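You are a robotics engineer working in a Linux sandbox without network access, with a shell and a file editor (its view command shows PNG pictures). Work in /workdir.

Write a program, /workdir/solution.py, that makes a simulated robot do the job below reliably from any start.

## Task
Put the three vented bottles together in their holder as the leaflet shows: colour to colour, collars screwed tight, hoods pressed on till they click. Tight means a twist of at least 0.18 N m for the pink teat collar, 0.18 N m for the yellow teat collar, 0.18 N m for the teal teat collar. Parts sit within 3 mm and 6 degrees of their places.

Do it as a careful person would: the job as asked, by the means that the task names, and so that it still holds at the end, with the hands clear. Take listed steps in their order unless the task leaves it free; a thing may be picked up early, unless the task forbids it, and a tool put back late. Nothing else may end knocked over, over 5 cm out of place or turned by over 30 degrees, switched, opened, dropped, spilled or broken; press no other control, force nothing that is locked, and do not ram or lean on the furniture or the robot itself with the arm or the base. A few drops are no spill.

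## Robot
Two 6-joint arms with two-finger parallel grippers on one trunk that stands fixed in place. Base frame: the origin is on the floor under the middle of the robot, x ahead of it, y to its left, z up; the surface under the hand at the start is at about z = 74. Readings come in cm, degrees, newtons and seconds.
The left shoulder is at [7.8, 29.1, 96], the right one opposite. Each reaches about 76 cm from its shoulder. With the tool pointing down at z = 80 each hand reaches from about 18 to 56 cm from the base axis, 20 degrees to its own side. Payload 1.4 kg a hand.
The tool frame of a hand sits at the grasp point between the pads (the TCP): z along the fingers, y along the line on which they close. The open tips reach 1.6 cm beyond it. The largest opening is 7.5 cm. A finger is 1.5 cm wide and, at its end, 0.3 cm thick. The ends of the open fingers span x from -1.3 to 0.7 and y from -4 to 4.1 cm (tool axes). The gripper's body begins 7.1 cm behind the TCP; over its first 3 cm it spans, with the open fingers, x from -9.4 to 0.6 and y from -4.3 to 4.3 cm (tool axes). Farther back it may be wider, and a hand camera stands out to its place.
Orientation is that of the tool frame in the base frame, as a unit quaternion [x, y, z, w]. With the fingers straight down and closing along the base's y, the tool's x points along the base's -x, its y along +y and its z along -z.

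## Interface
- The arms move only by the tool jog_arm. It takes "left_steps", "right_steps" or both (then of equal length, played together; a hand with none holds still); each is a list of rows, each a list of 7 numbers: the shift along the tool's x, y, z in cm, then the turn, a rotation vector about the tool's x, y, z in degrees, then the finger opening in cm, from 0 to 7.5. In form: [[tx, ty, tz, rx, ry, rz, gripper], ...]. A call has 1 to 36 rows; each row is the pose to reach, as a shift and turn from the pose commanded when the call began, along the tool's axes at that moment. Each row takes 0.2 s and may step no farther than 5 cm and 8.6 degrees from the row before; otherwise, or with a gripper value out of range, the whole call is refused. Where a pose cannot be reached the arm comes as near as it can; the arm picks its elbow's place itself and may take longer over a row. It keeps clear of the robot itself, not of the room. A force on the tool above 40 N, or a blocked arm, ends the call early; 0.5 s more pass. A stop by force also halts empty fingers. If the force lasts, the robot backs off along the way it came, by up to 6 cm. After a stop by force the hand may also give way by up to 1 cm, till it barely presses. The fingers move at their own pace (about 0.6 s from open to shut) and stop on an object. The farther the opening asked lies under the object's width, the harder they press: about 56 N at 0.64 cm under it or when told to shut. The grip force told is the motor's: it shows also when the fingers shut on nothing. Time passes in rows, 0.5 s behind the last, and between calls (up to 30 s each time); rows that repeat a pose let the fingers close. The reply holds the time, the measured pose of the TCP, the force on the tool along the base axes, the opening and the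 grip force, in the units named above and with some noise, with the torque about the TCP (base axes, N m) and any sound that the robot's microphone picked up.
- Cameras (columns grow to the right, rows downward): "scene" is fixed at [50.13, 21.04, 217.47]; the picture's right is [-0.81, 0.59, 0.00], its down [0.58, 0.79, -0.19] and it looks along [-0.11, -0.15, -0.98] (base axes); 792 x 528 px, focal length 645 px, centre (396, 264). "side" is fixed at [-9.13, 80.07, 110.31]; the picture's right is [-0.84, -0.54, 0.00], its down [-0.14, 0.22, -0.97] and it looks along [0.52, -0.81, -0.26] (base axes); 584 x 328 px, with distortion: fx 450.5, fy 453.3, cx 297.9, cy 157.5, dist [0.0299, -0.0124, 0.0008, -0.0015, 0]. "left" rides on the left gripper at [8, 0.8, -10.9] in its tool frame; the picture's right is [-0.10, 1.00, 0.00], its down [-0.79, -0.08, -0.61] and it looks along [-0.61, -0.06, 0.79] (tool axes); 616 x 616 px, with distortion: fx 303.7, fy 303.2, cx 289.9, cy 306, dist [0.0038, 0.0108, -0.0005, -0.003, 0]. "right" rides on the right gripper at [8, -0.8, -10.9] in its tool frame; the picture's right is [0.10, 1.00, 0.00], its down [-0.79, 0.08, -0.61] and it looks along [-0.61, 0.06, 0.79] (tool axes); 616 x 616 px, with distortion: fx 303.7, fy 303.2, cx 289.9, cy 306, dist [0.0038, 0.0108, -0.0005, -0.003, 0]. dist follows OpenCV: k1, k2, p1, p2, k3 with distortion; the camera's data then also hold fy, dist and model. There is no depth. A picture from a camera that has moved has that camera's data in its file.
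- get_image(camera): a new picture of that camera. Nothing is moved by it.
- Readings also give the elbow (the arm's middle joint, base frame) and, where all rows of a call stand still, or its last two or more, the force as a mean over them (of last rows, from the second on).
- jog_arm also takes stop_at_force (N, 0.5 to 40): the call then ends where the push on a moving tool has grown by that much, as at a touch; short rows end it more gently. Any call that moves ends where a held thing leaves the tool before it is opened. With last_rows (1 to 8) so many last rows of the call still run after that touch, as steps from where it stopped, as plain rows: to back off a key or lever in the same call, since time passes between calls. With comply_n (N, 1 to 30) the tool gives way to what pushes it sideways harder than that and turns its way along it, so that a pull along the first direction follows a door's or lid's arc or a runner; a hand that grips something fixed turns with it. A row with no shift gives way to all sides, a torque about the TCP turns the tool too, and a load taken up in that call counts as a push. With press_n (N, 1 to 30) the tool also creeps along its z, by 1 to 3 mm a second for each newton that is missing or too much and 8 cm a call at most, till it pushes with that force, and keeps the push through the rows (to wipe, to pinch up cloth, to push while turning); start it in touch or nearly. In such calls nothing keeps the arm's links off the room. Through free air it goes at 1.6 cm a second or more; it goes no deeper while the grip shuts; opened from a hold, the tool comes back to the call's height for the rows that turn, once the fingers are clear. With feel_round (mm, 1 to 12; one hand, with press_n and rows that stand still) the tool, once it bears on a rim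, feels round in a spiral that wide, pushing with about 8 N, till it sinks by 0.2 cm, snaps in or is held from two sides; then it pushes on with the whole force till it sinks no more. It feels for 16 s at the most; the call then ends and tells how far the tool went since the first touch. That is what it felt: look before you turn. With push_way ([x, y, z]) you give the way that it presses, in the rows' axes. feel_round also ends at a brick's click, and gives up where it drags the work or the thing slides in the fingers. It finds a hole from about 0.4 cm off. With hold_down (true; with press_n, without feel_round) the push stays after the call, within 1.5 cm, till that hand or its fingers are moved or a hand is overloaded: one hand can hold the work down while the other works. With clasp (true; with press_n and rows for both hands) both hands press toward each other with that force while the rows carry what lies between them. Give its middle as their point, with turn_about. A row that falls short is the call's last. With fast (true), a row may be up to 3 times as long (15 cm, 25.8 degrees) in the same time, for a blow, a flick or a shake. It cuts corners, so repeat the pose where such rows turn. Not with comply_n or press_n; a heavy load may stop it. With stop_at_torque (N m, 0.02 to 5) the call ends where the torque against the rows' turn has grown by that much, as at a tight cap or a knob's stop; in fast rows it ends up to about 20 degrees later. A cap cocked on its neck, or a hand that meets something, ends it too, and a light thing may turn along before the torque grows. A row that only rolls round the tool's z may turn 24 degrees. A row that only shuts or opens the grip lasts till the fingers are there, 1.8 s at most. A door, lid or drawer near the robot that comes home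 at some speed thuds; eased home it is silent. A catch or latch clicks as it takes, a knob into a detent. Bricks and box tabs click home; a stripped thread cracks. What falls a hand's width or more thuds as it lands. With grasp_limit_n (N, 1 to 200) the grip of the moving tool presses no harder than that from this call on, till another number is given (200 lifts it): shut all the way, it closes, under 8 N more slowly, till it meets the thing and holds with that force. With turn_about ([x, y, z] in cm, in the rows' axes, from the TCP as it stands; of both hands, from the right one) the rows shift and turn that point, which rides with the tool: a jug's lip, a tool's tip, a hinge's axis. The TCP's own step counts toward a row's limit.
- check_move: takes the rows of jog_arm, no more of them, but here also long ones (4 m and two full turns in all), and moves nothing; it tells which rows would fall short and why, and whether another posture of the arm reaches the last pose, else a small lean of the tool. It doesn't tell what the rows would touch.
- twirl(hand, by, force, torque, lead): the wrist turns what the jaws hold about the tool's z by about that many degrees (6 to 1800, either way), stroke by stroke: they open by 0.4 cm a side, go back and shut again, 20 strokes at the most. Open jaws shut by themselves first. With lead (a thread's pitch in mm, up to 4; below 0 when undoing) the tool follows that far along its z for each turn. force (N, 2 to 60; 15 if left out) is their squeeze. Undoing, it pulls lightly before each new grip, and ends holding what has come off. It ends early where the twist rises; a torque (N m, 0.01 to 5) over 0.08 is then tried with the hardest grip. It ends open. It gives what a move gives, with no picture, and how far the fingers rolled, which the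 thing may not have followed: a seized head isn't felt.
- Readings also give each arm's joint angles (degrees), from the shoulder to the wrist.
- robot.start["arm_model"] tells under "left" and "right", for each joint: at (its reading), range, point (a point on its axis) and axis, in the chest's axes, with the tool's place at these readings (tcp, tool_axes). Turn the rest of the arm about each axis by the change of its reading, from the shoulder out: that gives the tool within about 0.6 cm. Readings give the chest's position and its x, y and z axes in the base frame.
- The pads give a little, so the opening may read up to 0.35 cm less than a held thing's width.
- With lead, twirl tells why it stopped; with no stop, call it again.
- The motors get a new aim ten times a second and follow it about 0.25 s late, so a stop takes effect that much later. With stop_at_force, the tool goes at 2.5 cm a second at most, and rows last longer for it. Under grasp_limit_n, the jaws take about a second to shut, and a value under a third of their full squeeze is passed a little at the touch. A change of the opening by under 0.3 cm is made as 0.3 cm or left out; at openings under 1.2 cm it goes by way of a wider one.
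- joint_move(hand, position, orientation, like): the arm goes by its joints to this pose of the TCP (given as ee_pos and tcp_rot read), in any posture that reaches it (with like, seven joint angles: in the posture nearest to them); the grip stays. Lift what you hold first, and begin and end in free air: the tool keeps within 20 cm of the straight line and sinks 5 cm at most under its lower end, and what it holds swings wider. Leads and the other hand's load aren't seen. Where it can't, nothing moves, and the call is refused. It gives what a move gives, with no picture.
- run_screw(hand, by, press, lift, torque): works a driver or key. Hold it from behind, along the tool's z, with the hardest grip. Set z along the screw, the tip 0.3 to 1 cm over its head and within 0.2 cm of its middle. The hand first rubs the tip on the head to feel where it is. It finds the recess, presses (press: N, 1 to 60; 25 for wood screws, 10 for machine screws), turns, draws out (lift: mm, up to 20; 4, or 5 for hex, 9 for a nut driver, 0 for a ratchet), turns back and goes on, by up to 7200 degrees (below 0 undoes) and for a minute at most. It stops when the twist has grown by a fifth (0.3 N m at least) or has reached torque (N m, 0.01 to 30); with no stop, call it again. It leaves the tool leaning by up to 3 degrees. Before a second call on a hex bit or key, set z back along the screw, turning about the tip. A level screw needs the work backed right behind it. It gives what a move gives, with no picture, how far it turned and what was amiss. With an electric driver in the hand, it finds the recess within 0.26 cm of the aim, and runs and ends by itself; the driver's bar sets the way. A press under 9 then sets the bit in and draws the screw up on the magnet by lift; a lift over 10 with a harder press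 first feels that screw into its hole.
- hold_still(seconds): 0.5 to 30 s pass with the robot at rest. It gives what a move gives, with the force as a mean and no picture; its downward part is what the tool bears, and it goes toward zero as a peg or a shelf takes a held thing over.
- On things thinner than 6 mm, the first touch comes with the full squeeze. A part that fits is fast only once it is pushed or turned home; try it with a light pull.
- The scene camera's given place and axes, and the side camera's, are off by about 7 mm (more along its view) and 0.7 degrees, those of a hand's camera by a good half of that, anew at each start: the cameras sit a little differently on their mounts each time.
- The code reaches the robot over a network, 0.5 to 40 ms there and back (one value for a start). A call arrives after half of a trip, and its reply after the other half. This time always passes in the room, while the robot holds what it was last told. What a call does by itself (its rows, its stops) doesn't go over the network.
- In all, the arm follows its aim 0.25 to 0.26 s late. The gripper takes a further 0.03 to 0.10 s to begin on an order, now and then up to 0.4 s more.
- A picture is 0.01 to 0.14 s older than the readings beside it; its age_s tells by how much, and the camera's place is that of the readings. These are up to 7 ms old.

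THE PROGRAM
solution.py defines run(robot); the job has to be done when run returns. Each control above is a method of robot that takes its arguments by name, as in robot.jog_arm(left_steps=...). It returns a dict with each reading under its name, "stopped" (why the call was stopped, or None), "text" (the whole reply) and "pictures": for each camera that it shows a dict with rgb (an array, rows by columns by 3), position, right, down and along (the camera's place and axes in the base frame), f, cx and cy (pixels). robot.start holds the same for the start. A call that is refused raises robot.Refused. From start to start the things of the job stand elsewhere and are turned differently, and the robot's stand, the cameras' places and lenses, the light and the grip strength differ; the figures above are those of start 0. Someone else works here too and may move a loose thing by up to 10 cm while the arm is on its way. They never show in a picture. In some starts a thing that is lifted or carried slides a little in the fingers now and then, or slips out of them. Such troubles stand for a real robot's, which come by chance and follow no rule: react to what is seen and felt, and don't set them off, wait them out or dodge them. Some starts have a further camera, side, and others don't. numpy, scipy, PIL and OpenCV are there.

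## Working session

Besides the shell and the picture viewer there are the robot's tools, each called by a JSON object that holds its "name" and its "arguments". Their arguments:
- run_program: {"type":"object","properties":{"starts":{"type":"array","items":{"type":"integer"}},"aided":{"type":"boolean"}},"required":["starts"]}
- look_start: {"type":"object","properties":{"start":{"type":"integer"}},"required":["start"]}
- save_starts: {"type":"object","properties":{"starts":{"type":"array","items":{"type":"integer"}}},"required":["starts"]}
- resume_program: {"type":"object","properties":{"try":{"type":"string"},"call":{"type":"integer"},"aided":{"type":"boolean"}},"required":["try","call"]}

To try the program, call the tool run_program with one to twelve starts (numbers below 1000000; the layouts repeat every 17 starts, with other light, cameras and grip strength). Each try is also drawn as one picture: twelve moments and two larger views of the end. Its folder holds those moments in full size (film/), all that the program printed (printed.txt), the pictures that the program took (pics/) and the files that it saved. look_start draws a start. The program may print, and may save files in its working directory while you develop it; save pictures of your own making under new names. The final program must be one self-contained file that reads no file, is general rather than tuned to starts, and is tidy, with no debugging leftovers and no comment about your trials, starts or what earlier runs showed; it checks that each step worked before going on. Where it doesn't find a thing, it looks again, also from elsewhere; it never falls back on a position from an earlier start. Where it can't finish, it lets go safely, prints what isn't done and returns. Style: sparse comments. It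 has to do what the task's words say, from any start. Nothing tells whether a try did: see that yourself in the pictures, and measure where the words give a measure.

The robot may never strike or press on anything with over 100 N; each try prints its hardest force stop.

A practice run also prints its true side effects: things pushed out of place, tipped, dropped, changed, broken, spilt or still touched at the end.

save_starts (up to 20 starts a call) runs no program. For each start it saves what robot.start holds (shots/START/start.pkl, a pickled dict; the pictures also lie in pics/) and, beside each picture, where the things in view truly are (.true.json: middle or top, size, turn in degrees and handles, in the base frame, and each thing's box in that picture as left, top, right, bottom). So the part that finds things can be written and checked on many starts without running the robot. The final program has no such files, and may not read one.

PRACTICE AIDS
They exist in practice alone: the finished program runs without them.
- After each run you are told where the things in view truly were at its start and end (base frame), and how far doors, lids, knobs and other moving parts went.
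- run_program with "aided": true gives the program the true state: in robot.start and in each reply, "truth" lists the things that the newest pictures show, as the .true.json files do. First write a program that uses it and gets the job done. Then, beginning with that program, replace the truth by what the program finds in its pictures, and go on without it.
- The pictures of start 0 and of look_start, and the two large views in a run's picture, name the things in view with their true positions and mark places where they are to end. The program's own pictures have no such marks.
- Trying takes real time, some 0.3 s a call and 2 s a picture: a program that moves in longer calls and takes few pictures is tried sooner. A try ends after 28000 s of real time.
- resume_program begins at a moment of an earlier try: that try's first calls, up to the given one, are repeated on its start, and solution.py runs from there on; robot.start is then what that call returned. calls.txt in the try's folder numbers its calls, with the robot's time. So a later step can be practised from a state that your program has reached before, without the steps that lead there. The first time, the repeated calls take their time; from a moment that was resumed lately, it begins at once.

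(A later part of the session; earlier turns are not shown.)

View /workdir/view/scenes0.png

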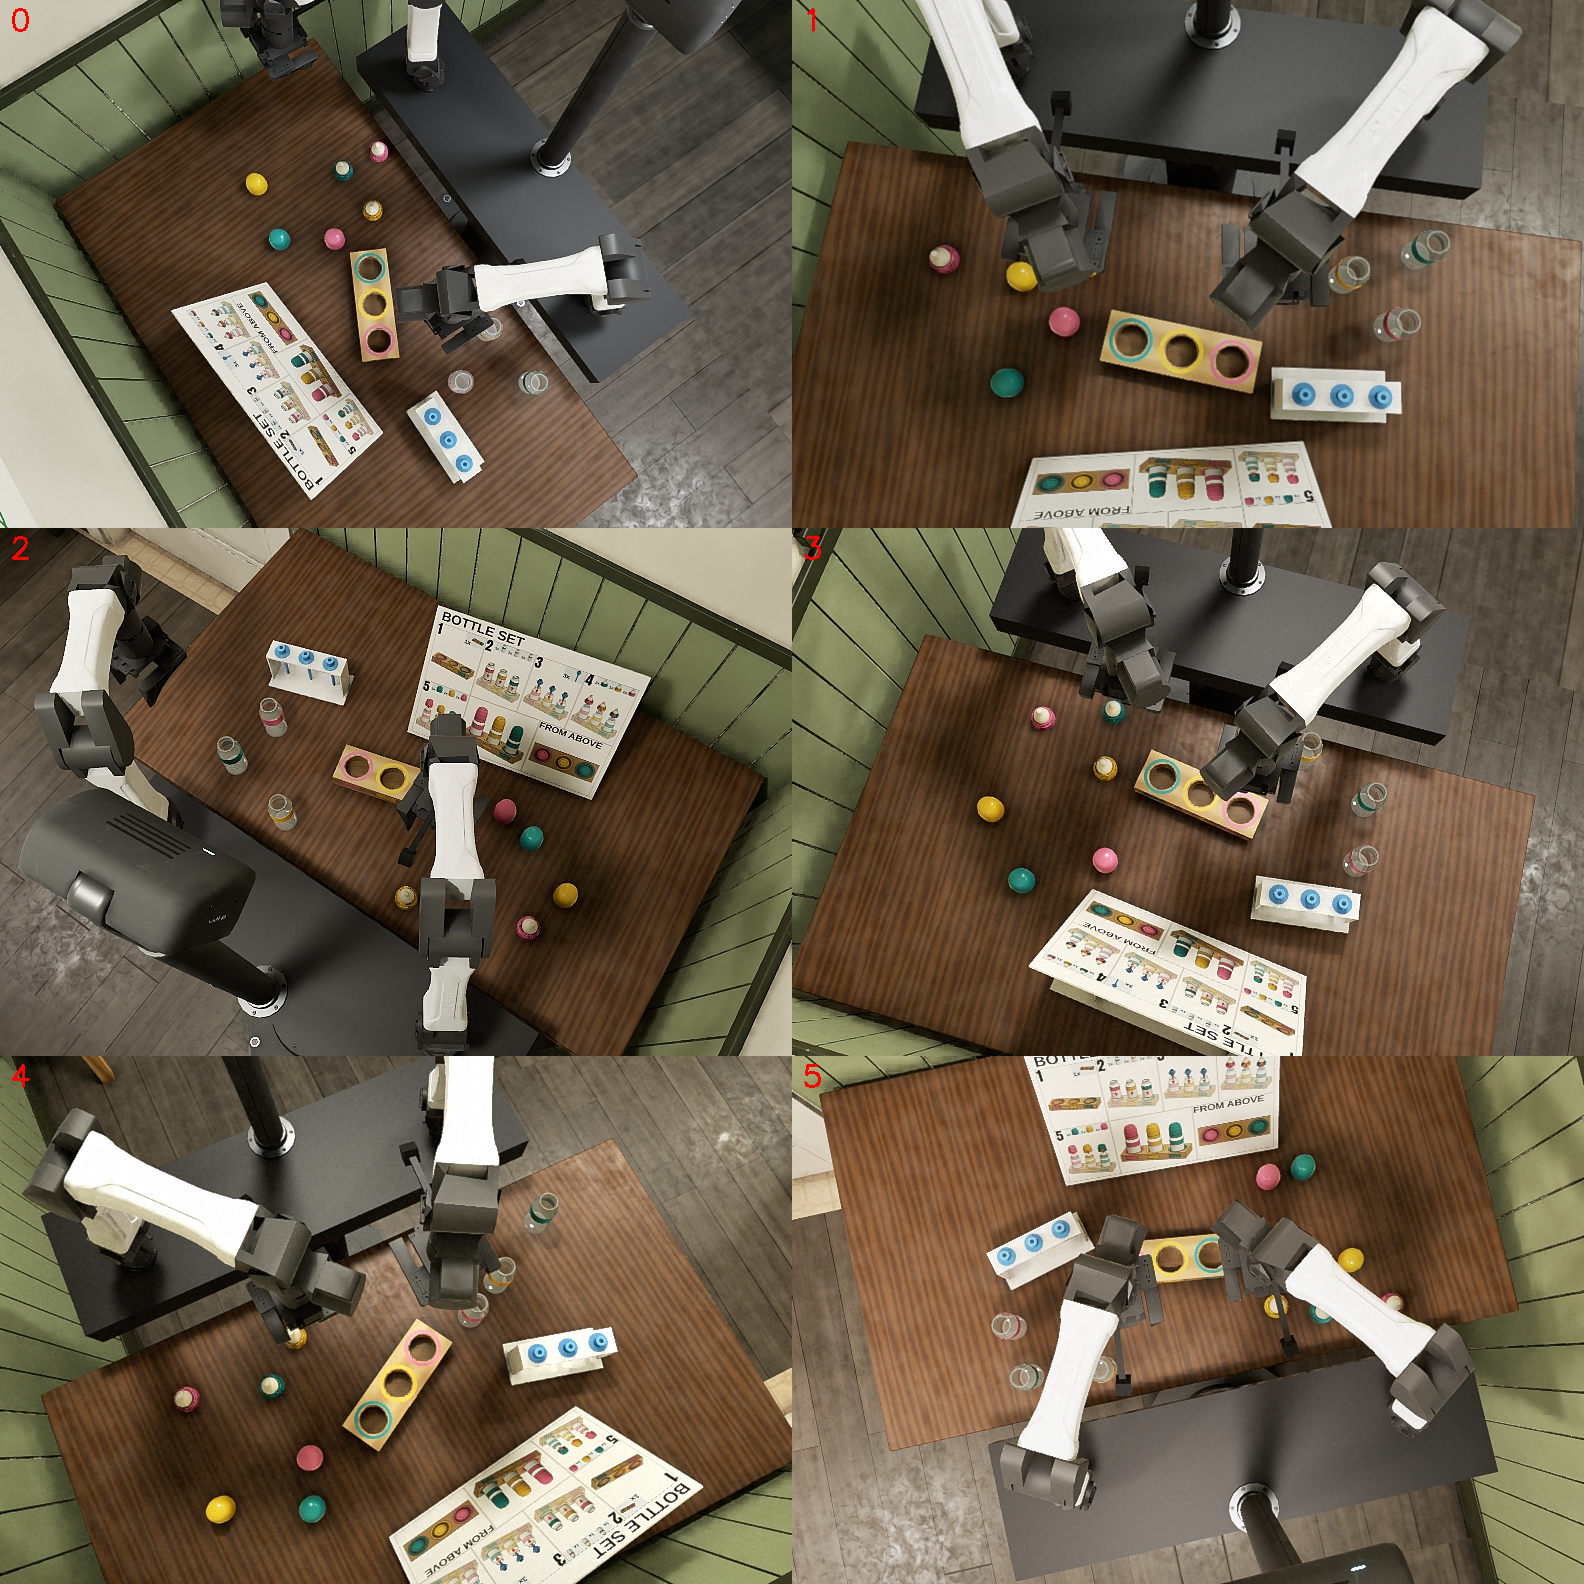

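View /workdir/view/scenes1.png

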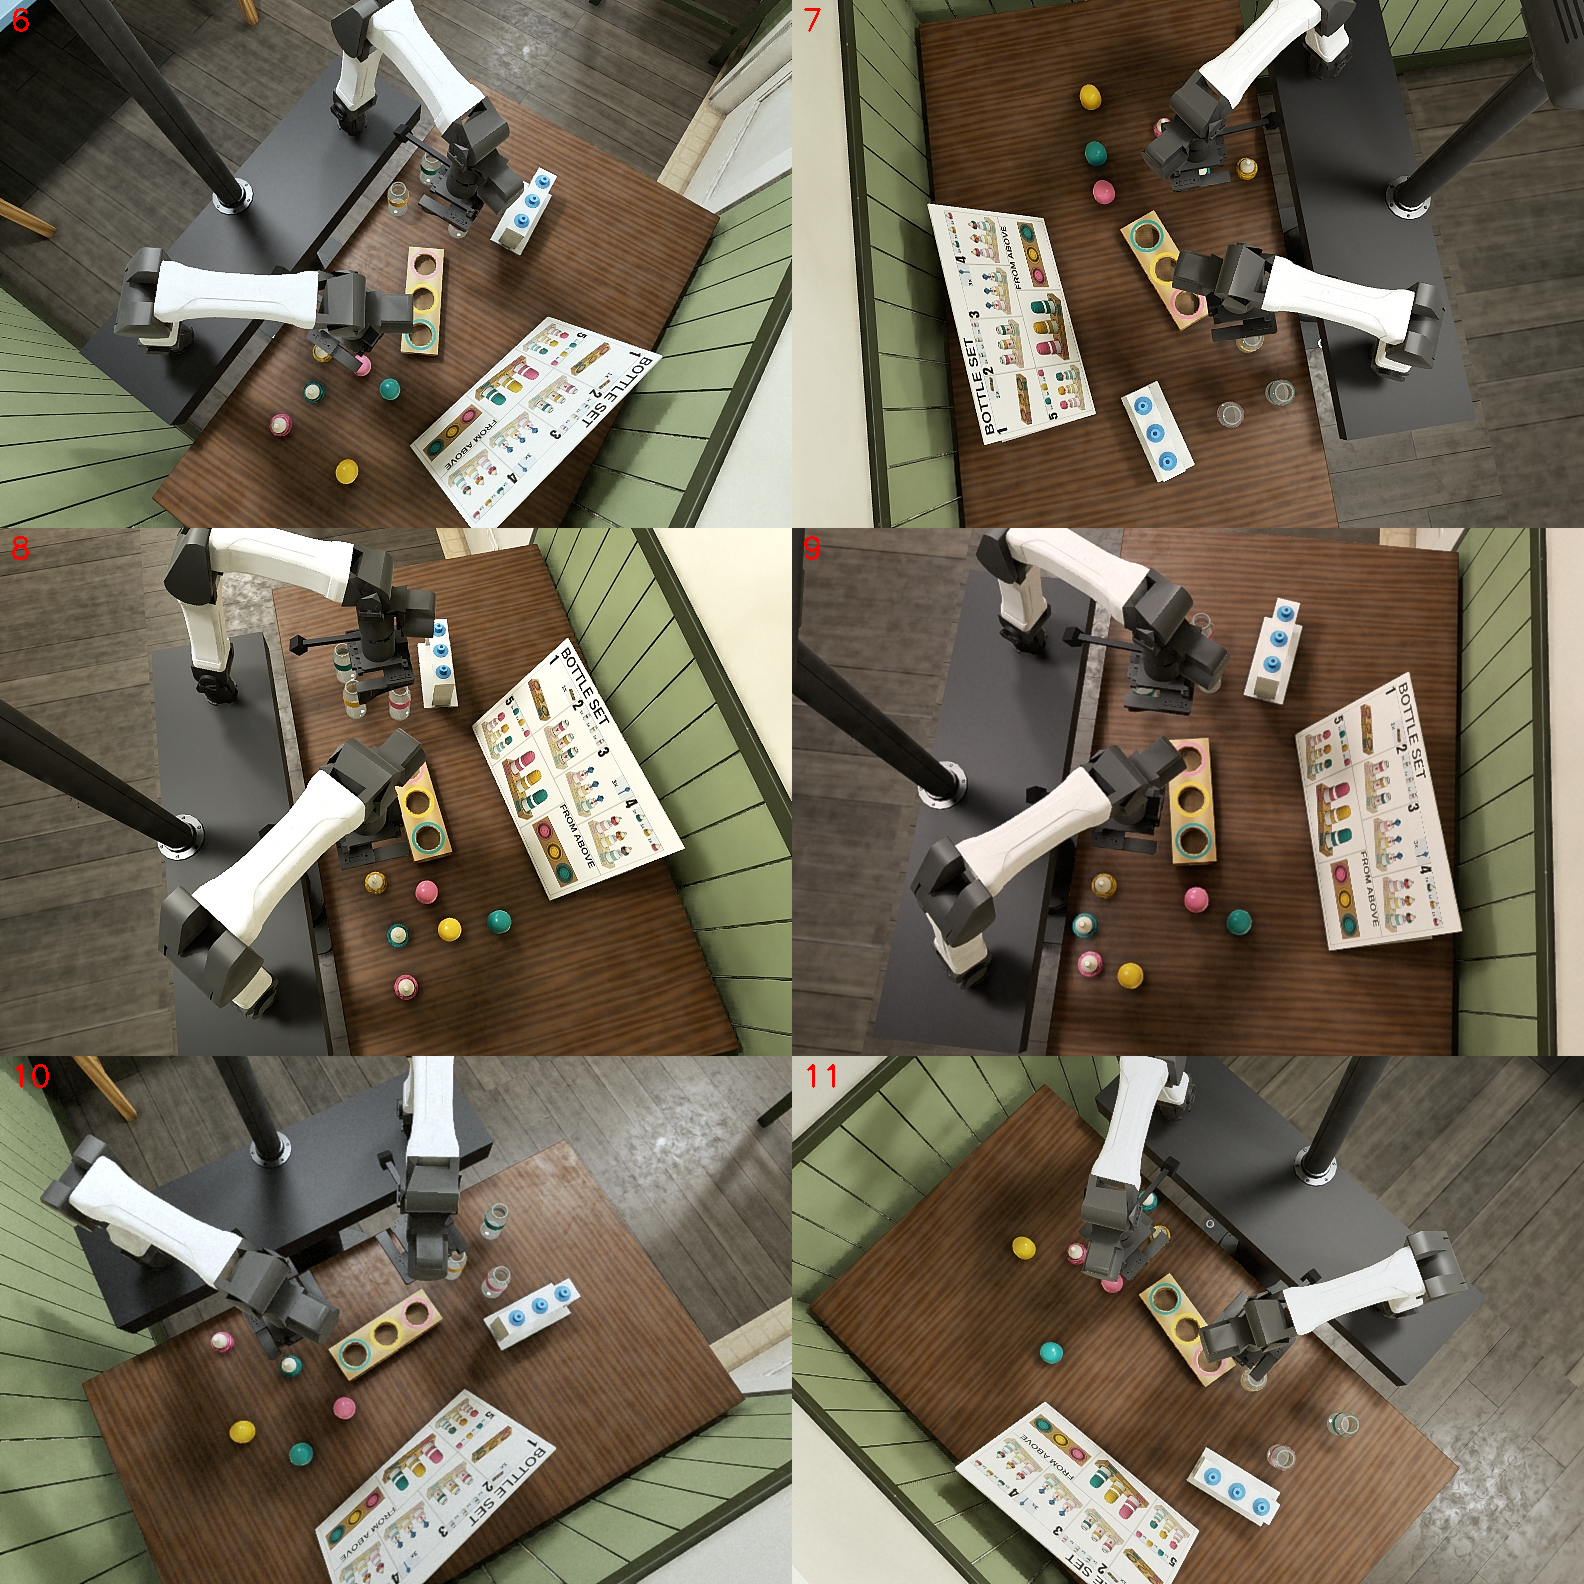

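View /workdir/view/scenes2.png

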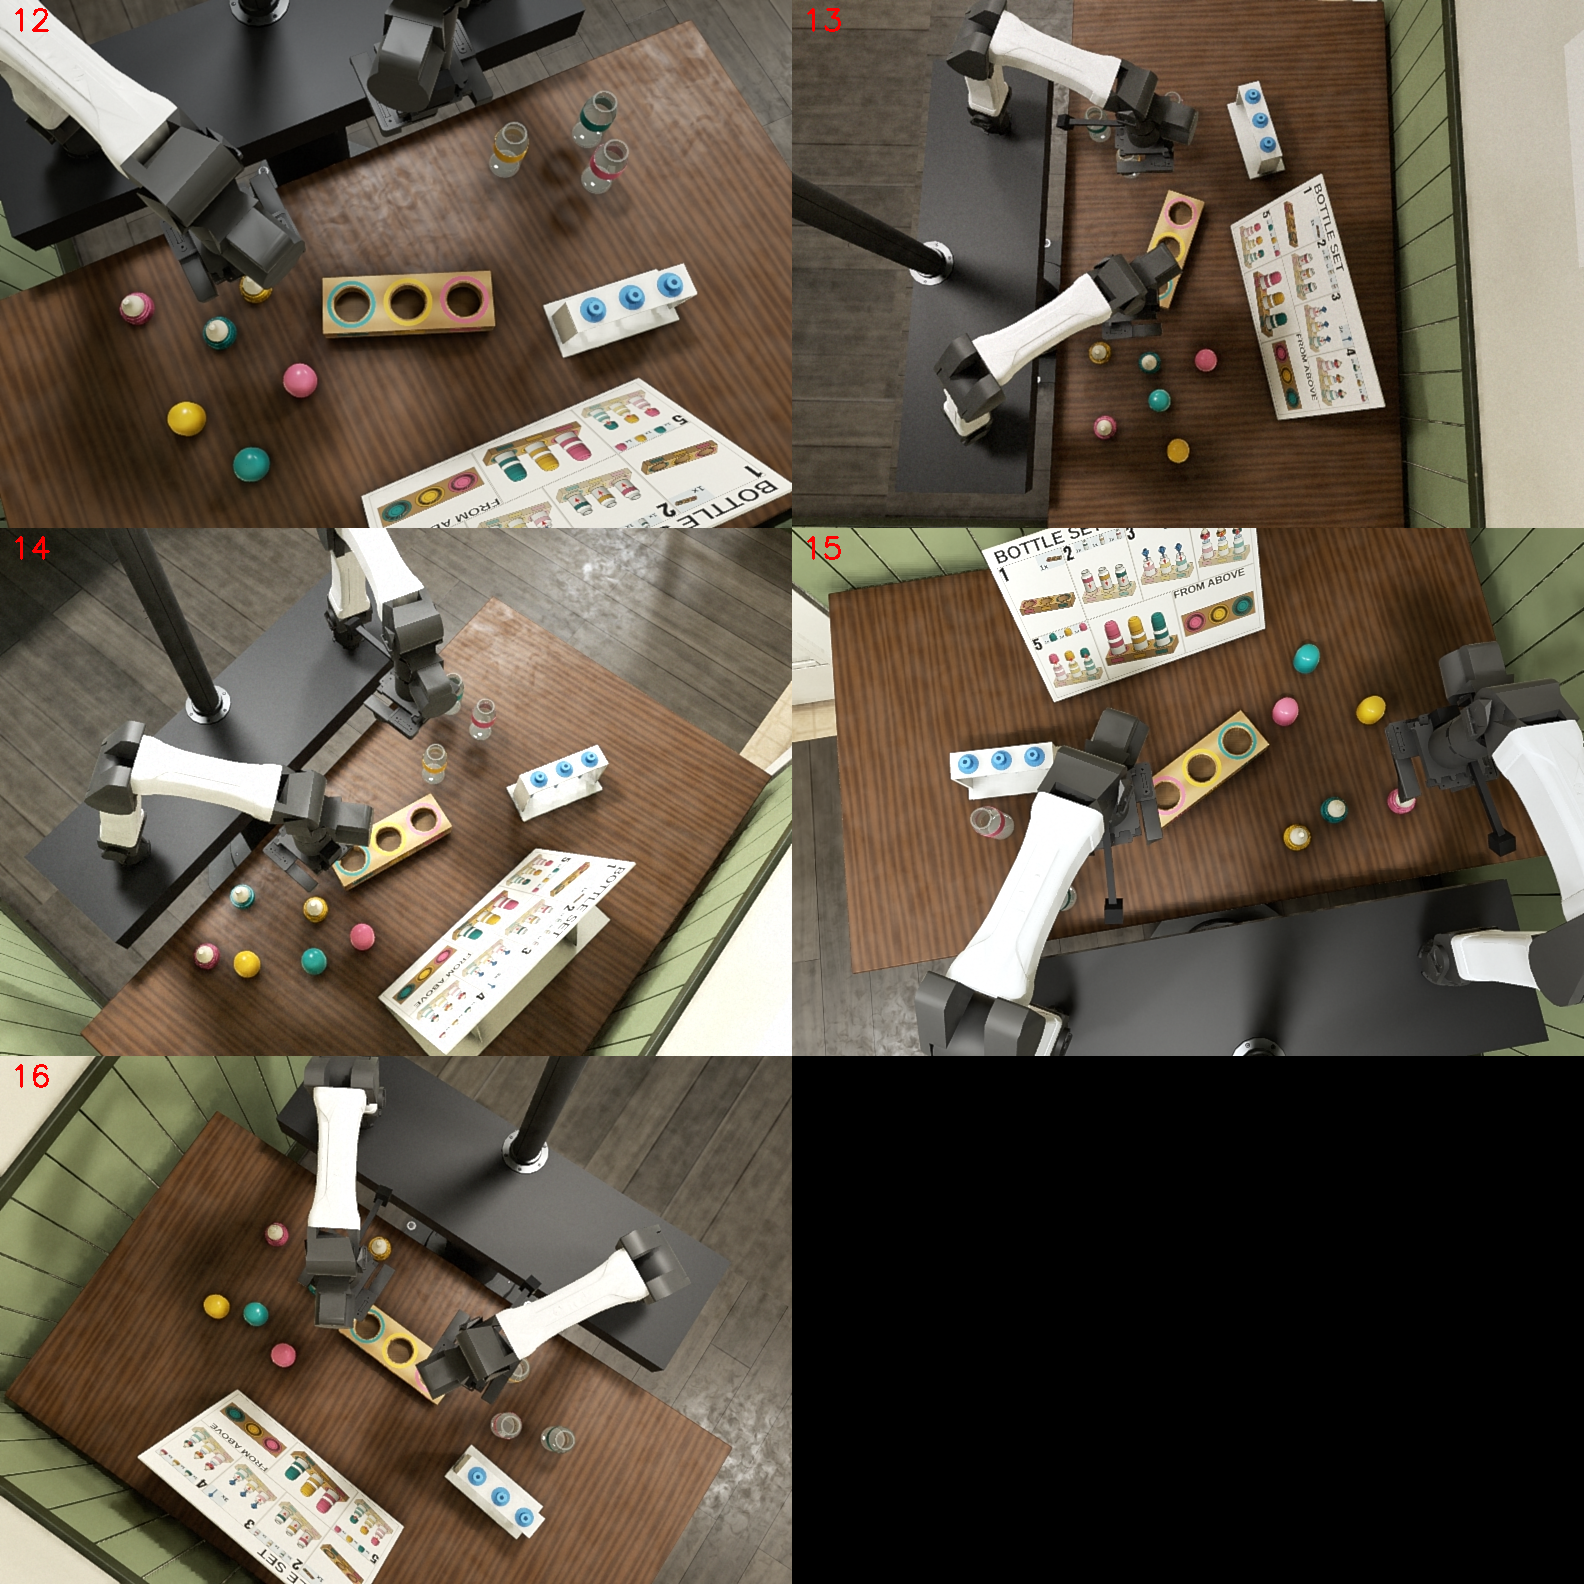

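```bash
cd /workdir; python3 - <<'E'
import json,glob,numpy as np,collections
R=collections.defaultdict(list)
L={}
for s in range(17):
    th={}
    for f in glob.glob(f'shots/{s}/pics/*.true.json'):
        for t in json.load(open(f))['things']:
            th[(t['name'],tuple(t['centre']))]=t
    L[s]=th
    for k,t in th.items(): R[t['name']].append(t['centre']+[t['yaw']]+t['size'])
for k,v in sorted(R.items()):
    v=np.array(v); print(k,len(v),v.min(0),v.max(0))
for s in range(17):
    print(s,' '.join(f"{''.join(w[0] for w in t['name'].split())}({t['centre'][0]:.0f},{t['centre'][1]:.0f}{','+str(int(t['yaw'])) if t['size'][0]>10 else ''})" for k,t in sorted(L[s].items()) if t['name']!='vent tube'))
E
python3 -c "
import pickle,cv2,numpy as np
d=pickle.load(open('shots/2/start.pkl','rb'))['pictures']
im=d['scene']['rgb'][:,:,::-1]
cv2.imwrite('view/a.png',cv2.resize(im[60:290,390:670],None,fx=4,fy=4,interpolation=cv2.INTER_CUBIC))
ims=[]
for s in [0,1,3,5,7,11]:
    d=pickle.load(open(f'shots/{s}/start.pkl','rb'))['pictures']
    ims.append(cv2.resize(d['side']['rgb'][:,:,::-1],None,fx=1.4,fy=1.4,interpolation=cv2.INTER_CUBIC))
cv2.imwrite('view/b.png',np.vstack([np.hstack(ims[i*2:i*2+2]) for i in range(3)]))
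"
```

```text
bottle holder 17 [  36.6   -0.3   75.8 -118.    24.     8.     3.7] [ 46.    6.3  75.8 -60.   24.    8.    3.7]
drying stand 17 [  47.6   26.2   78.8 -118.    18.     8.     9.7] [ 60.6  37.5  78.8 -73.   18.    8.    9.7]
leaflet 10 [  68.4   -8.4   87.3 -105.    42.    19.3   26.5] [ 73.6   8.7  87.3 -76.   42.   19.3  26.5]
pink bottle hood 17 [ 38.6 -18.7  76.3 -33.    4.5   4.5   4.6] [ 54.6 -10.3  76.3  33.    4.5   4.5   4.6]
pink teat collar 17 [ 22.6 -38.4  76.6 -20.    4.5   4.5   5.2] [ 41.8 -25.5  76.6  37.    4.5   4.5   5.2]
pink vented bottle 17 [  36.2   20.4   79.2 -151.     4.8    4.8   10.4] [ 43.2  37.9  79.2 -75.    4.8   4.8  10.4]
teal bottle hood 17 [ 40.6 -27.5  76.3 -24.    4.5   4.5   4.6] [ 61.1 -13.8  76.3  25.    4.5   4.5   4.6]
teal teat collar 17 [ 22.5 -26.9  76.6 -34.    4.5   4.5   5.2] [ 38.3 -15.   76.6  39.    4.5   4.5   5.2]
teal vented bottle 17 [  25.    25.1   79.2 -102.     4.8    4.8   10.4] [ 36.8  41.2  79.2 -41.    4.8   4.8  10.4]
vent tube 51 [  47.5   20.7   80.2 -118.     3.4    3.4   10.1] [ 62.2  42.9  80.2 -73.    3.4   3.4  10.1]
yellow bottle hood 17 [ 32.  -36.2  76.3 -37.    4.5   4.5   4.6] [ 54.6 -25.   76.3  38.    4.5   4.5   4.6]
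yellow teat collar 17 [ 23.8 -17.   76.6 -29.    4.5   4.5   5.2] [ 36.4 -10.2  76.6  37.    4.5   4.5   5.2]
yellow vented bottle 17 [  23.4   20.    79.2 -122.     4.8    4.8   10.4] [ 40.5  29.8  79.2 -56.    4.8   4.8  10.4]
0 bh(44,3,-118) ds(48,35,-91) l(69,6,-86) pbh(43,-14) ptc(23,-26) pvb(38,28) tbh(53,-21) ttc(32,-27) tvb(26,36) ybh(50,-35) ytc(32,-15) yvb(27,22)
1 bh(46,2,-94) ds(49,26,-84) l(71,4,-78) pbh(44,-17) ptc(37,-38) pvb(37,35) tbh(55,-24) ttc(26,-23) tvb(25,38) ybh(38,-25) ytc(34,-15) yvb(31,27)
2 bh(44,6,-76) ds(55,36,-73) l(70,-8,-79) pbh(52,-17) ptc(34,-33) pvb(41,35) tbh(50,-25) ttc(35,-19) tvb(29,37) ybh(43,-36) ytc(25,-10) yvb(25,20)
3 bh(37,4,-98) ds(51,27,-83) l(71,9,-96) pbh(53,-10) ptc(30,-30) pvb(41,35) tbh(61,-24) ttc(25,-18) tvb(30,34) ybh(50,-34) ytc(36,-16) yvb(23,20)
4 bh(46,2,-60) ds(54,31,-105) pbh(51,-18) ptc(31,-35) pvb(40,20) tbh(59,-22) ttc(36,-20) tvb(28,41) ybh(52,-36) ytc(29,-12) yvb(36,28)
5 bh(43,5,-97) ds(50,28,-76) l(70,0,-92) pbh(54,-17) ptc(25,-35) pvb(37,37) tbh(55,-24) ttc(27,-22) tvb(27,36) ybh(35,-29) ytc(30,-13) yvb(25,22)
6 bh(42,6,-60) ds(50,38,-86) l(71,-3,-105) pbh(39,-13) ptc(32,-33) pvb(39,26) tbh(47,-14) ttc(34,-24) tvb(26,34) ybh(49,-32) ytc(30,-16) yvb(24,23)
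7 bh(44,5,-68) ds(51,37,-74) pbh(55,-14) ptc(40,-26) pvb(36,36) tbh(55,-22) ttc(34,-15) tvb(26,33) ybh(55,-35) ytc(24,-14) yvb(30,22)
8 bh(42,-0,-88) ds(54,31,-98) l(71,-4,-83) pbh(39,-19) ptc(31,-36) pvb(43,24) tbh(52,-28) ttc(32,-26) tvb(33,36) ybh(42,-27) ytc(30,-15) yvb(33,26)
9 bh(40,4,-81) ds(53,36,-99) pbh(42,-14) ptc(24,-28) pvb(38,38) tbh(51,-18) ttc(22,-21) tvb(28,25) ybh(32,-29) ytc(25,-13) yvb(40,30)
10 bh(41,3,-85) ds(52,33,-91) l(74,-6,-76) pbh(51,-12) ptc(25,-29) pvb(43,30) tbh(55,-24) ttc(37,-18) tvb(30,37) ybh(45,-33) ytc(28,-14) yvb(34,24)
11 bh(37,4,-101) ds(54,33,-78) pbh(41,-15) ptc(42,-26) pvb(43,36) tbh(61,-14) ttc(23,-23) tvb(30,41) ybh(49,-34) ytc(26,-15) yvb(36,21)
12 bh(44,2,-111) ds(57,29,-96) pbh(48,-16) ptc(28,-34) pvb(38,37) tbh(56,-26) ttc(37,-24) tvb(30,39) ybh(46,-32) ytc(32,-17) yvb(30,25)
13 bh(42,6,-108) ds(61,32,-73) l(69,-7,-76) pbh(50,-18) ptc(30,-32) pvb(42,36) tbh(41,-26) ttc(38,-18) tvb(26,32) ybh(45,-36) ytc(28,-16) yvb(33,24)
14 bh(39,3,-110) ds(57,34,-118) l(68,-1,-98) pbh(47,-14) ptc(27,-35) pvb(37,35) tbh(43,-23) ttc(24,-23) tvb(29,36) ybh(34,-32) ytc(36,-16) yvb(36,21)
15 bh(44,0,-62) ds(49,33,-93) pbh(52,-17) ptc(32,-34) pvb(40,37) tbh(61,-23) ttc(33,-22) tvb(26,28) ybh(50,-32) ytc(29,-14) yvb(38,22)
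16 bh(40,1,-93) ds(52,31,-97) pbh(53,-18) ptc(34,-33) pvb(40,26) tbh(49,-27) ttc(37,-20) tvb(37,35) ybh(52,-34) ytc(24,-14) yvb(30,21)
```

View /workdir/view/a.png

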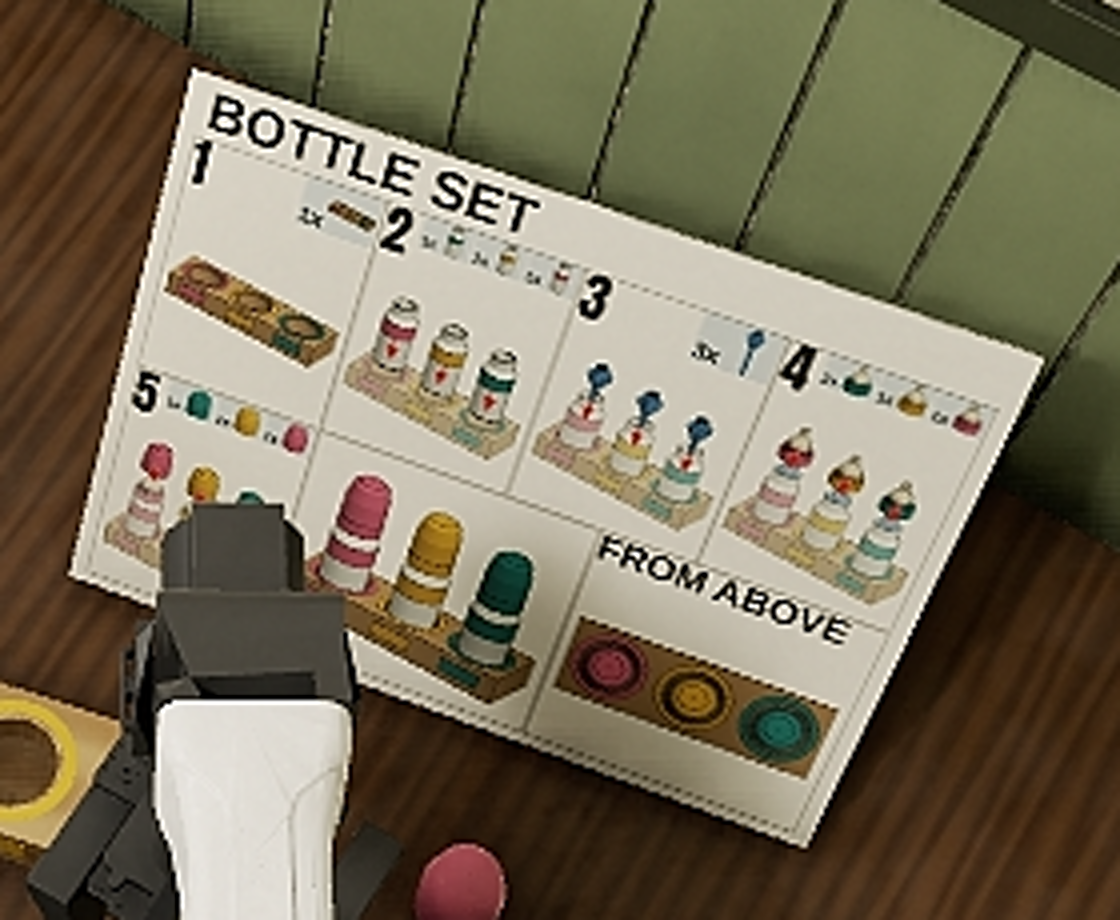

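View /workdir/view/b.png

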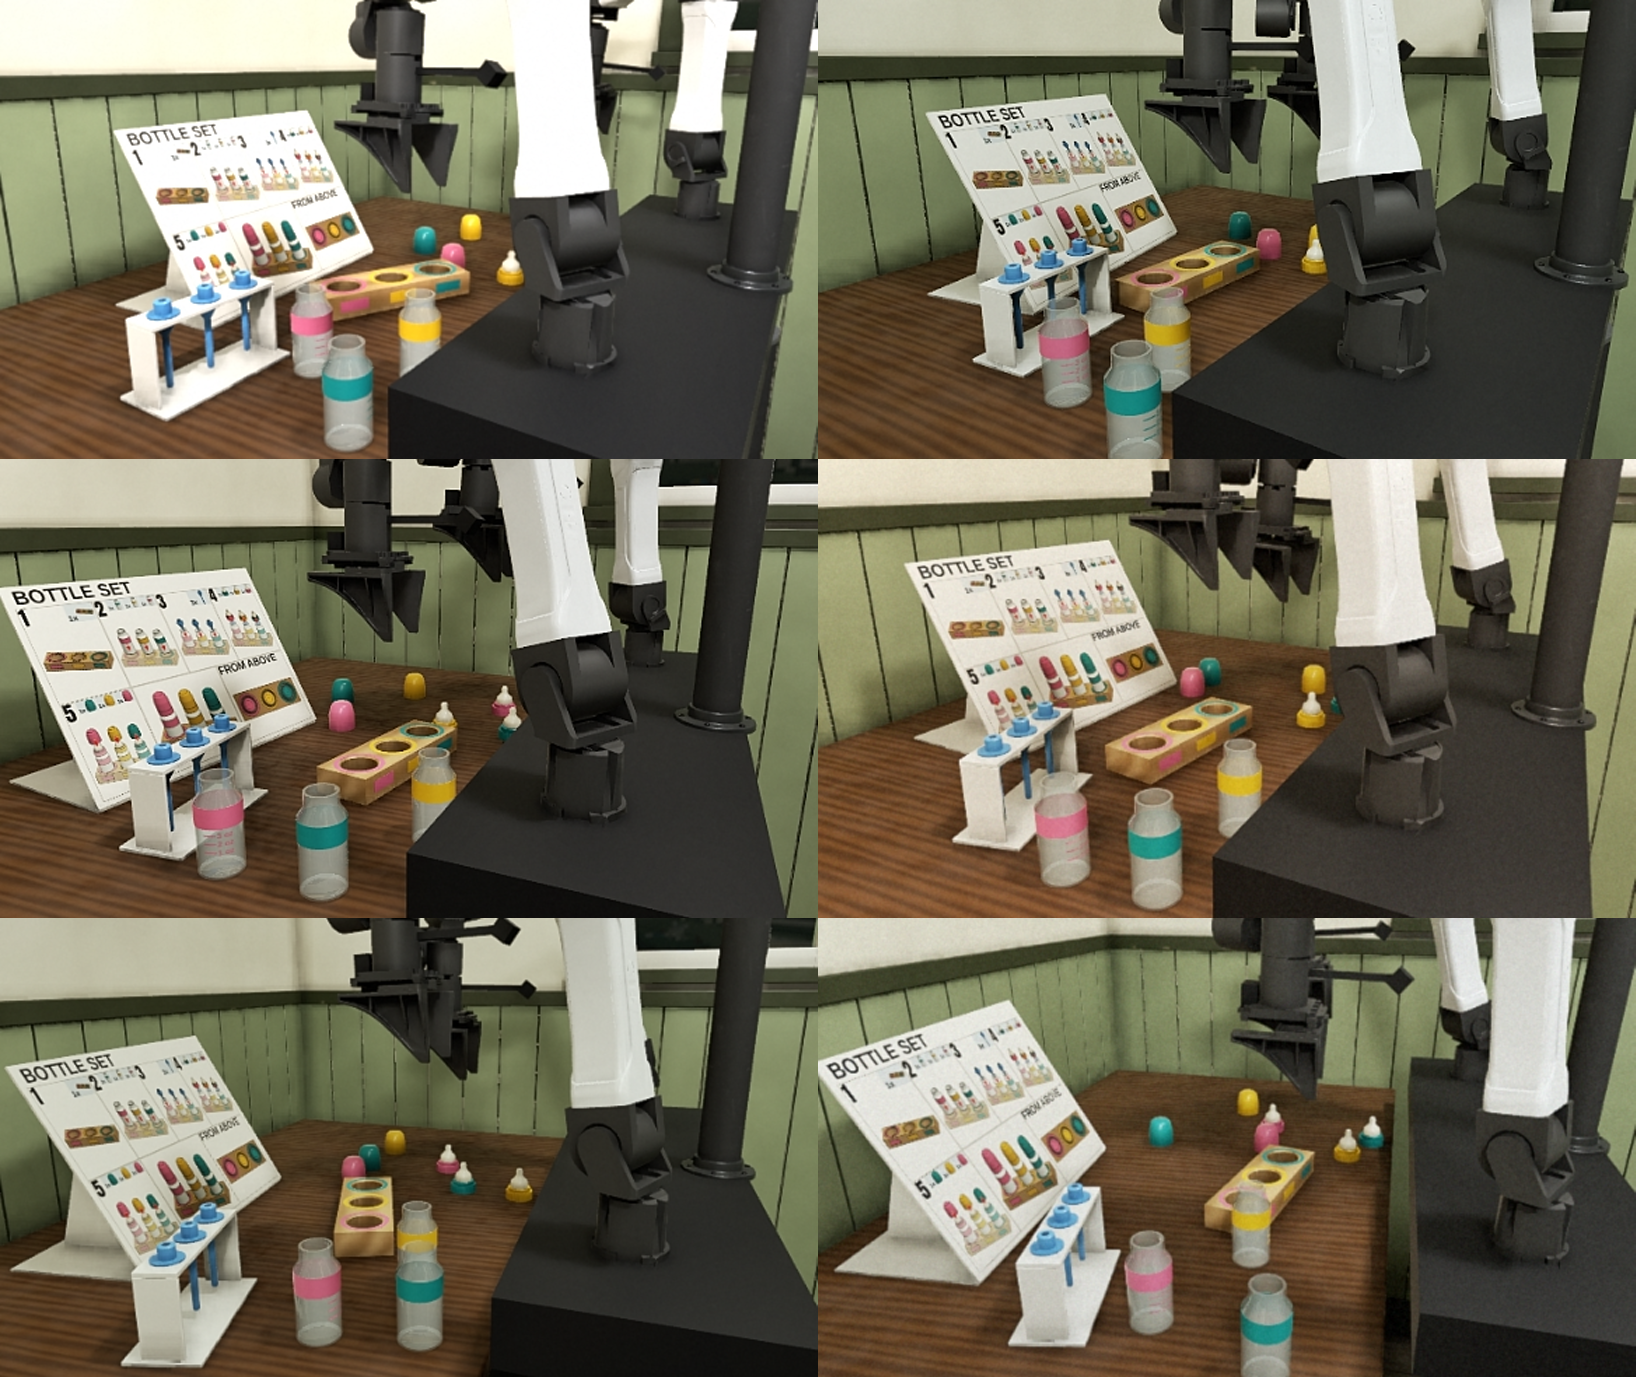

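{"name": "look_start", "arguments": {"start": 3}}

```text
time: 0.0
left_ee_pos: [31.31, 11.33, 96.89]
left_tcp_rot: [0.002, 1.0, -0.004, 0.001]
left_ft_force: [0.7, 0.7, -0.4]
left_wrist_torque: [-0.04, -0.01, -0.01]
left_width: 7.51
left_grasp_force: 0.1
left_joint angles: [32.0, 17.0, 0.0, 87.5, 75.1, 89.6, 31.8]
left_elbow: [14.31, 24.8, 121.2]
right_ee_pos: [25.15, -10.99, 102.36]
right_tcp_rot: [-0.003, 1.0, -0.001, 0.004]
right_ft_force: [0.7, -0.5, -0.1]
right_wrist_torque: [-0.01, 0.02, -0.02]
right_width: 7.51
right_grasp_force: 0.1
right_joint angles: [39.2, 7.2, 0.0, 86.9, 85.6, 90.4, 38.9]
right_elbow: [10.1, -26.6, 122.21]
chest position: [-0.01, -0.01, 96.0]
chest axes: [[1.0, 0.0, 0.0], [0.0, 1.0, 0.0], [0.0, 0.0, 1.0]]
pictures: runs/002_start3/pics/000_scene.png, runs/002_start3/pics/000_right.png, runs/002_start3/pics/000_left.png, runs/002_start3/pics/000_side.png
```

View /workdir/runs/002_start3/pics/000_left.png

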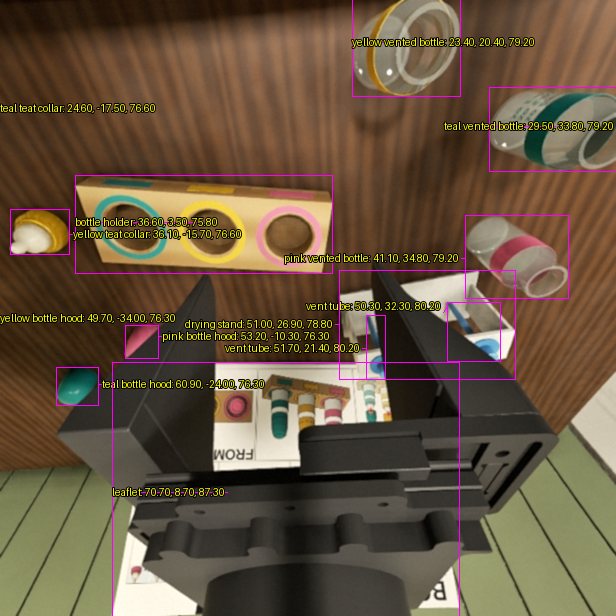

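```bash
cd /workdir; ls -R runs; python3 -c "
import pickle,cv2,numpy as np
ims=[]
for s in [1,3,6,10]:
  for c in ('left','right'):
    d=pickle.load(open(f'shots/{s}/start.pkl','rb'))['pictures']
    ims.append(d[c]['rgb'][:,:,::-1])
    print(s,c,{k:v for k,v in d[c].items() if k in ('f','cx','cy','fy','dist')})
cv2.imwrite('view/b.png',np.vstack([np.hstack(ims[i*2:i*2+2]) for i in range(2)]))
"; python3 -c "import numpy,scipy,cv2,PIL;print(numpy.__version__,scipy.__version__,cv2.__version__)"; pip list 2>/dev/null
```

```text
runs:
002_start3

runs/002_start3:
pics

runs/002_start3/pics:
000_left.json
000_left.png
000_right.json
000_right.png
000_scene.json
000_scene.png
000_side.json
000_side.png
1 left {'f': 303.7, 'cx': 289.9, 'cy': 306.0, 'fy': 303.2, 'dist': array([ 0.0038,  0.0108, -0.0005, -0.003 ,  0.    ])}
1 right {'f': 303.7, 'cx': 289.9, 'cy': 306.0, 'fy': 303.2, 'dist': array([ 0.0038,  0.0108, -0.0005, -0.003 ,  0.    ])}
3 left {'f': 303.7, 'cx': 289.9, 'cy': 306.0, 'fy': 303.2, 'dist': array([ 0.0038,  0.0108, -0.0005, -0.003 ,  0.    ])}
3 right {'f': 303.7, 'cx': 289.9, 'cy': 306.0, 'fy': 303.2, 'dist': array([ 0.0038,  0.0108, -0.0005, -0.003 ,  0.    ])}
6 left {'f': 303.7, 'cx': 289.9, 'cy': 306.0, 'fy': 303.2, 'dist': array([ 0.0038,  0.0108, -0.0005, -0.003 ,  0.    ])}
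6 right {'f': 303.7, 'cx': 289.9, 'cy': 306.0, 'fy': 303.2, 'dist': array([ 0.0038,  0.0108, -0.0005, -0.003 ,  0.    ])}
10 left {'f': 303.7, 'cx': 289.9, 'cy': 306.0, 'fy': 303.2, 'dist': array([ 0.0038,  0.0108, -0.0005, -0.003 ,  0.    ])}
10 right {'f': 303.7, 'cx': 289.9, 'cy': 306.0, 'fy': 303.2, 'dist': array([ 0.0038,  0.0108, -0.0005, -0.003 ,  0.    ])}
2.3.5 1.16.1 4.12.0
```

View /workdir/view/b.png

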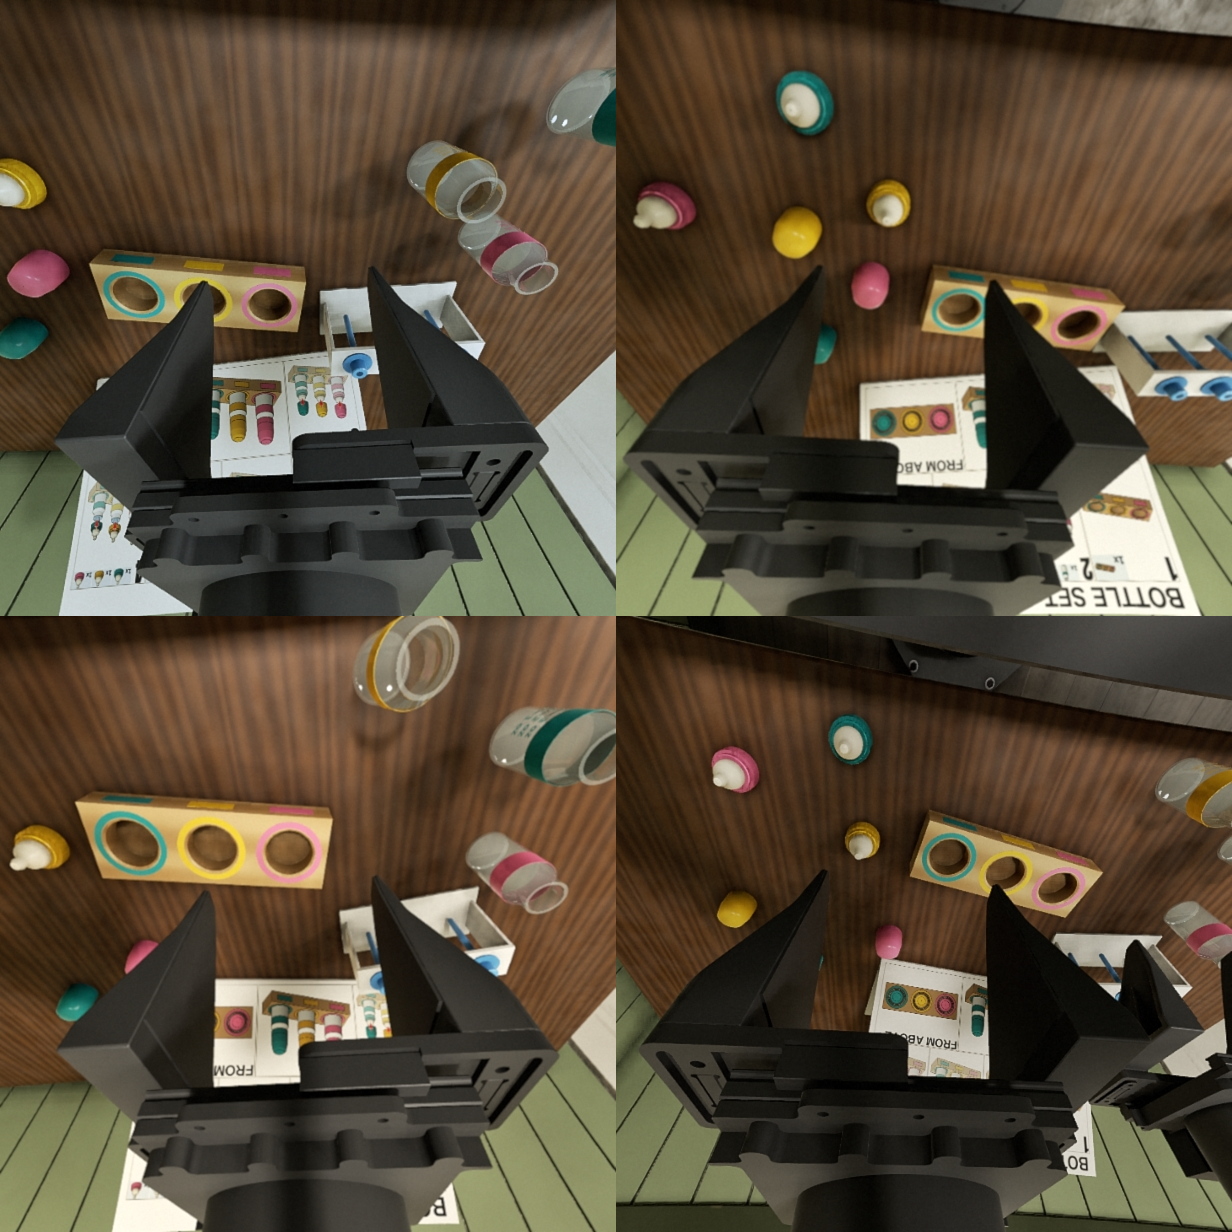

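```bash
cd /workdir; cat > dev/base.py <<'E'
import numpy as np, pickle, cv2, time
from scipy.spatial.transform import Rotation as Rot
np.set_printoptions(precision=2, suppress=True, linewidth=200)
DOWN = np.diag([-1.0, 1.0, -1.0])
def rz(d): return Rot.from_euler('z', d, degrees=True).as_matrix()
def ry(d): return Rot.from_euler('y', d, degrees=True).as_matrix()
def rx(d): return Rot.from_euler('x', d, degrees=True).as_matrix()
def rv(R): return Rot.from_matrix(R).as_rotvec(degrees=True)
def rm(v): return Rot.from_rotvec(v, degrees=True).as_matrix()
LOG=[]
class Rig:
    def __init__(s, robot):
        s.robot=robot; s.r=robot.start
        s.cmd={h:s.pose(h) for h in ('left','right')}
        s.w={h:7.5 for h in ('left','right')}
        LOG.append(('start',None,robot.start,None))
    def pose(s,h):
        return np.array(s.r[h+'_ee_pos'],float), Rot.from_quat(s.r[h+'_tcp_rot']).as_matrix()
    def call(s,name,**kw):
        r=getattr(s.robot,name)(**kw)
        if 'left_ee_pos' in r: s.r=r
        LOG.append((name,kw,r,{h:(c[0].copy(),c[1].copy()) for h,c in s.cmd.items()}))
        return r
    def move(s,h,p=None,R=None,w=None,step=3.0,turn=7.0,hold=1,**kw):
        p0,R0=s.cmd[h]
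        p=p0 if p is None else np.array(p,float); R=R0 if R is None else R
        if w is not None: s.w[h]=w
        d=R0.T@(p-p0); a=rv(R0.T@R)
        n=int(max(1,np.ceil(np.linalg.norm(d)/step),np.ceil(np.linalg.norm(a)/turn)))
        rows=[[*map(float,d*min(1,(i+1)/n)),*map(float,a*min(1,(i+1)/n)),s.w[h]] for i in range(min(36,n+hold))]
        s.cmd[h]=(p,R)
        return s.call('jog_arm',**{h+'_steps':rows},**kw)
    def show(s,h,tag=''):
        p,R=s.pose(h); c=s.cmd[h]
        print(tag,h,'t',s.r['time'],'p',p,'err',p-c[0],'rot',rv(R@c[1].T),'F',s.r[h+'_ft_force'],'T',s.r[h+'_wrist_torque'],'w',s.r[h+'_width'],s.r[h+'_grasp_force'],s.r['stopped'])
    def img(s,c): return s.call('get_image',camera=c)
    def true(s,name,r=None):
        return [t for t in (r or s.r).get('truth',[]) if t['name']==name]
def dump(): pickle.dump(LOG,open('log.pkl','wb'))
E
cat > dev/e1.py <<'E'
def run(robot):
    g=Rig(robot)
    try:
        print(robot.start.keys()); print(robot.start['truth'])
        r=g.move('left',[35,25,100],DOWN); print(r['text']); print(r.keys(), r['pictures'].keys()); g.show('left')
        r=g.img('left'); print(r['text'], r.keys()); print(r.get('truth'))
        r=g.move('right',[35,-25,98],DOWN); g.show('right'); g.img('right'); g.img('scene')
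        for p,R in [([40,10,96],DOWN),([42,3,90],DOWN),([45,3,88],DOWN),([45,3,96],rz(-45)@DOWN),([45,3,96],rz(-90)@DOWN),([45,3,96],rz(30)@DOWN),([45,3,96],DOWN),([45,3,96],ry(-30)@DOWN),([48,5,92],ry(-60)@DOWN),([45,25,96],DOWN),([47,30,90],DOWN),([38,28,90],DOWN),([27,22,90],DOWN),([30,30,100],DOWN)]:
            g.move('left',p,R); g.show('left'); g.img('left')
        for p,R in [([32,-15,90],DOWN),([32,-15,83],DOWN),([42,-14,83],DOWN),([42,-3,92],DOWN),([42,3,92],DOWN),([42,3,92],rz(60)@DOWN),([35,-25,95],DOWN)]:
            g.move('right',p,R); g.show('right'); g.img('right')
        for w in (6,4.5,3,1.5,0):
            g.move('right',w=w); g.show('right'); g.img('right')
        for w in (6,4.5,3,1.5,0):
            g.move('left',w=w); g.show('left'); g.img('left')
        p=g.cmd['left'][0].copy()
        for ax in range(3):
            for d in (0.1,0.2,0.3,0.4,0.6,0.8,1.0,0.8,0.6,0.4,0.2,0):
                q=p.copy(); q[ax]+=d; g.move('left',q); g.show('left',f'{ax} {d}')
        print(g.call('check_move',left_steps=[[0,0,5,0,0,0,7.5],[-40,0,5,0,0,0,7.5]]))
    finally: dump()
E
cat dev/base.py dev/e1.py > solution.py
```

```text
(no output)
```

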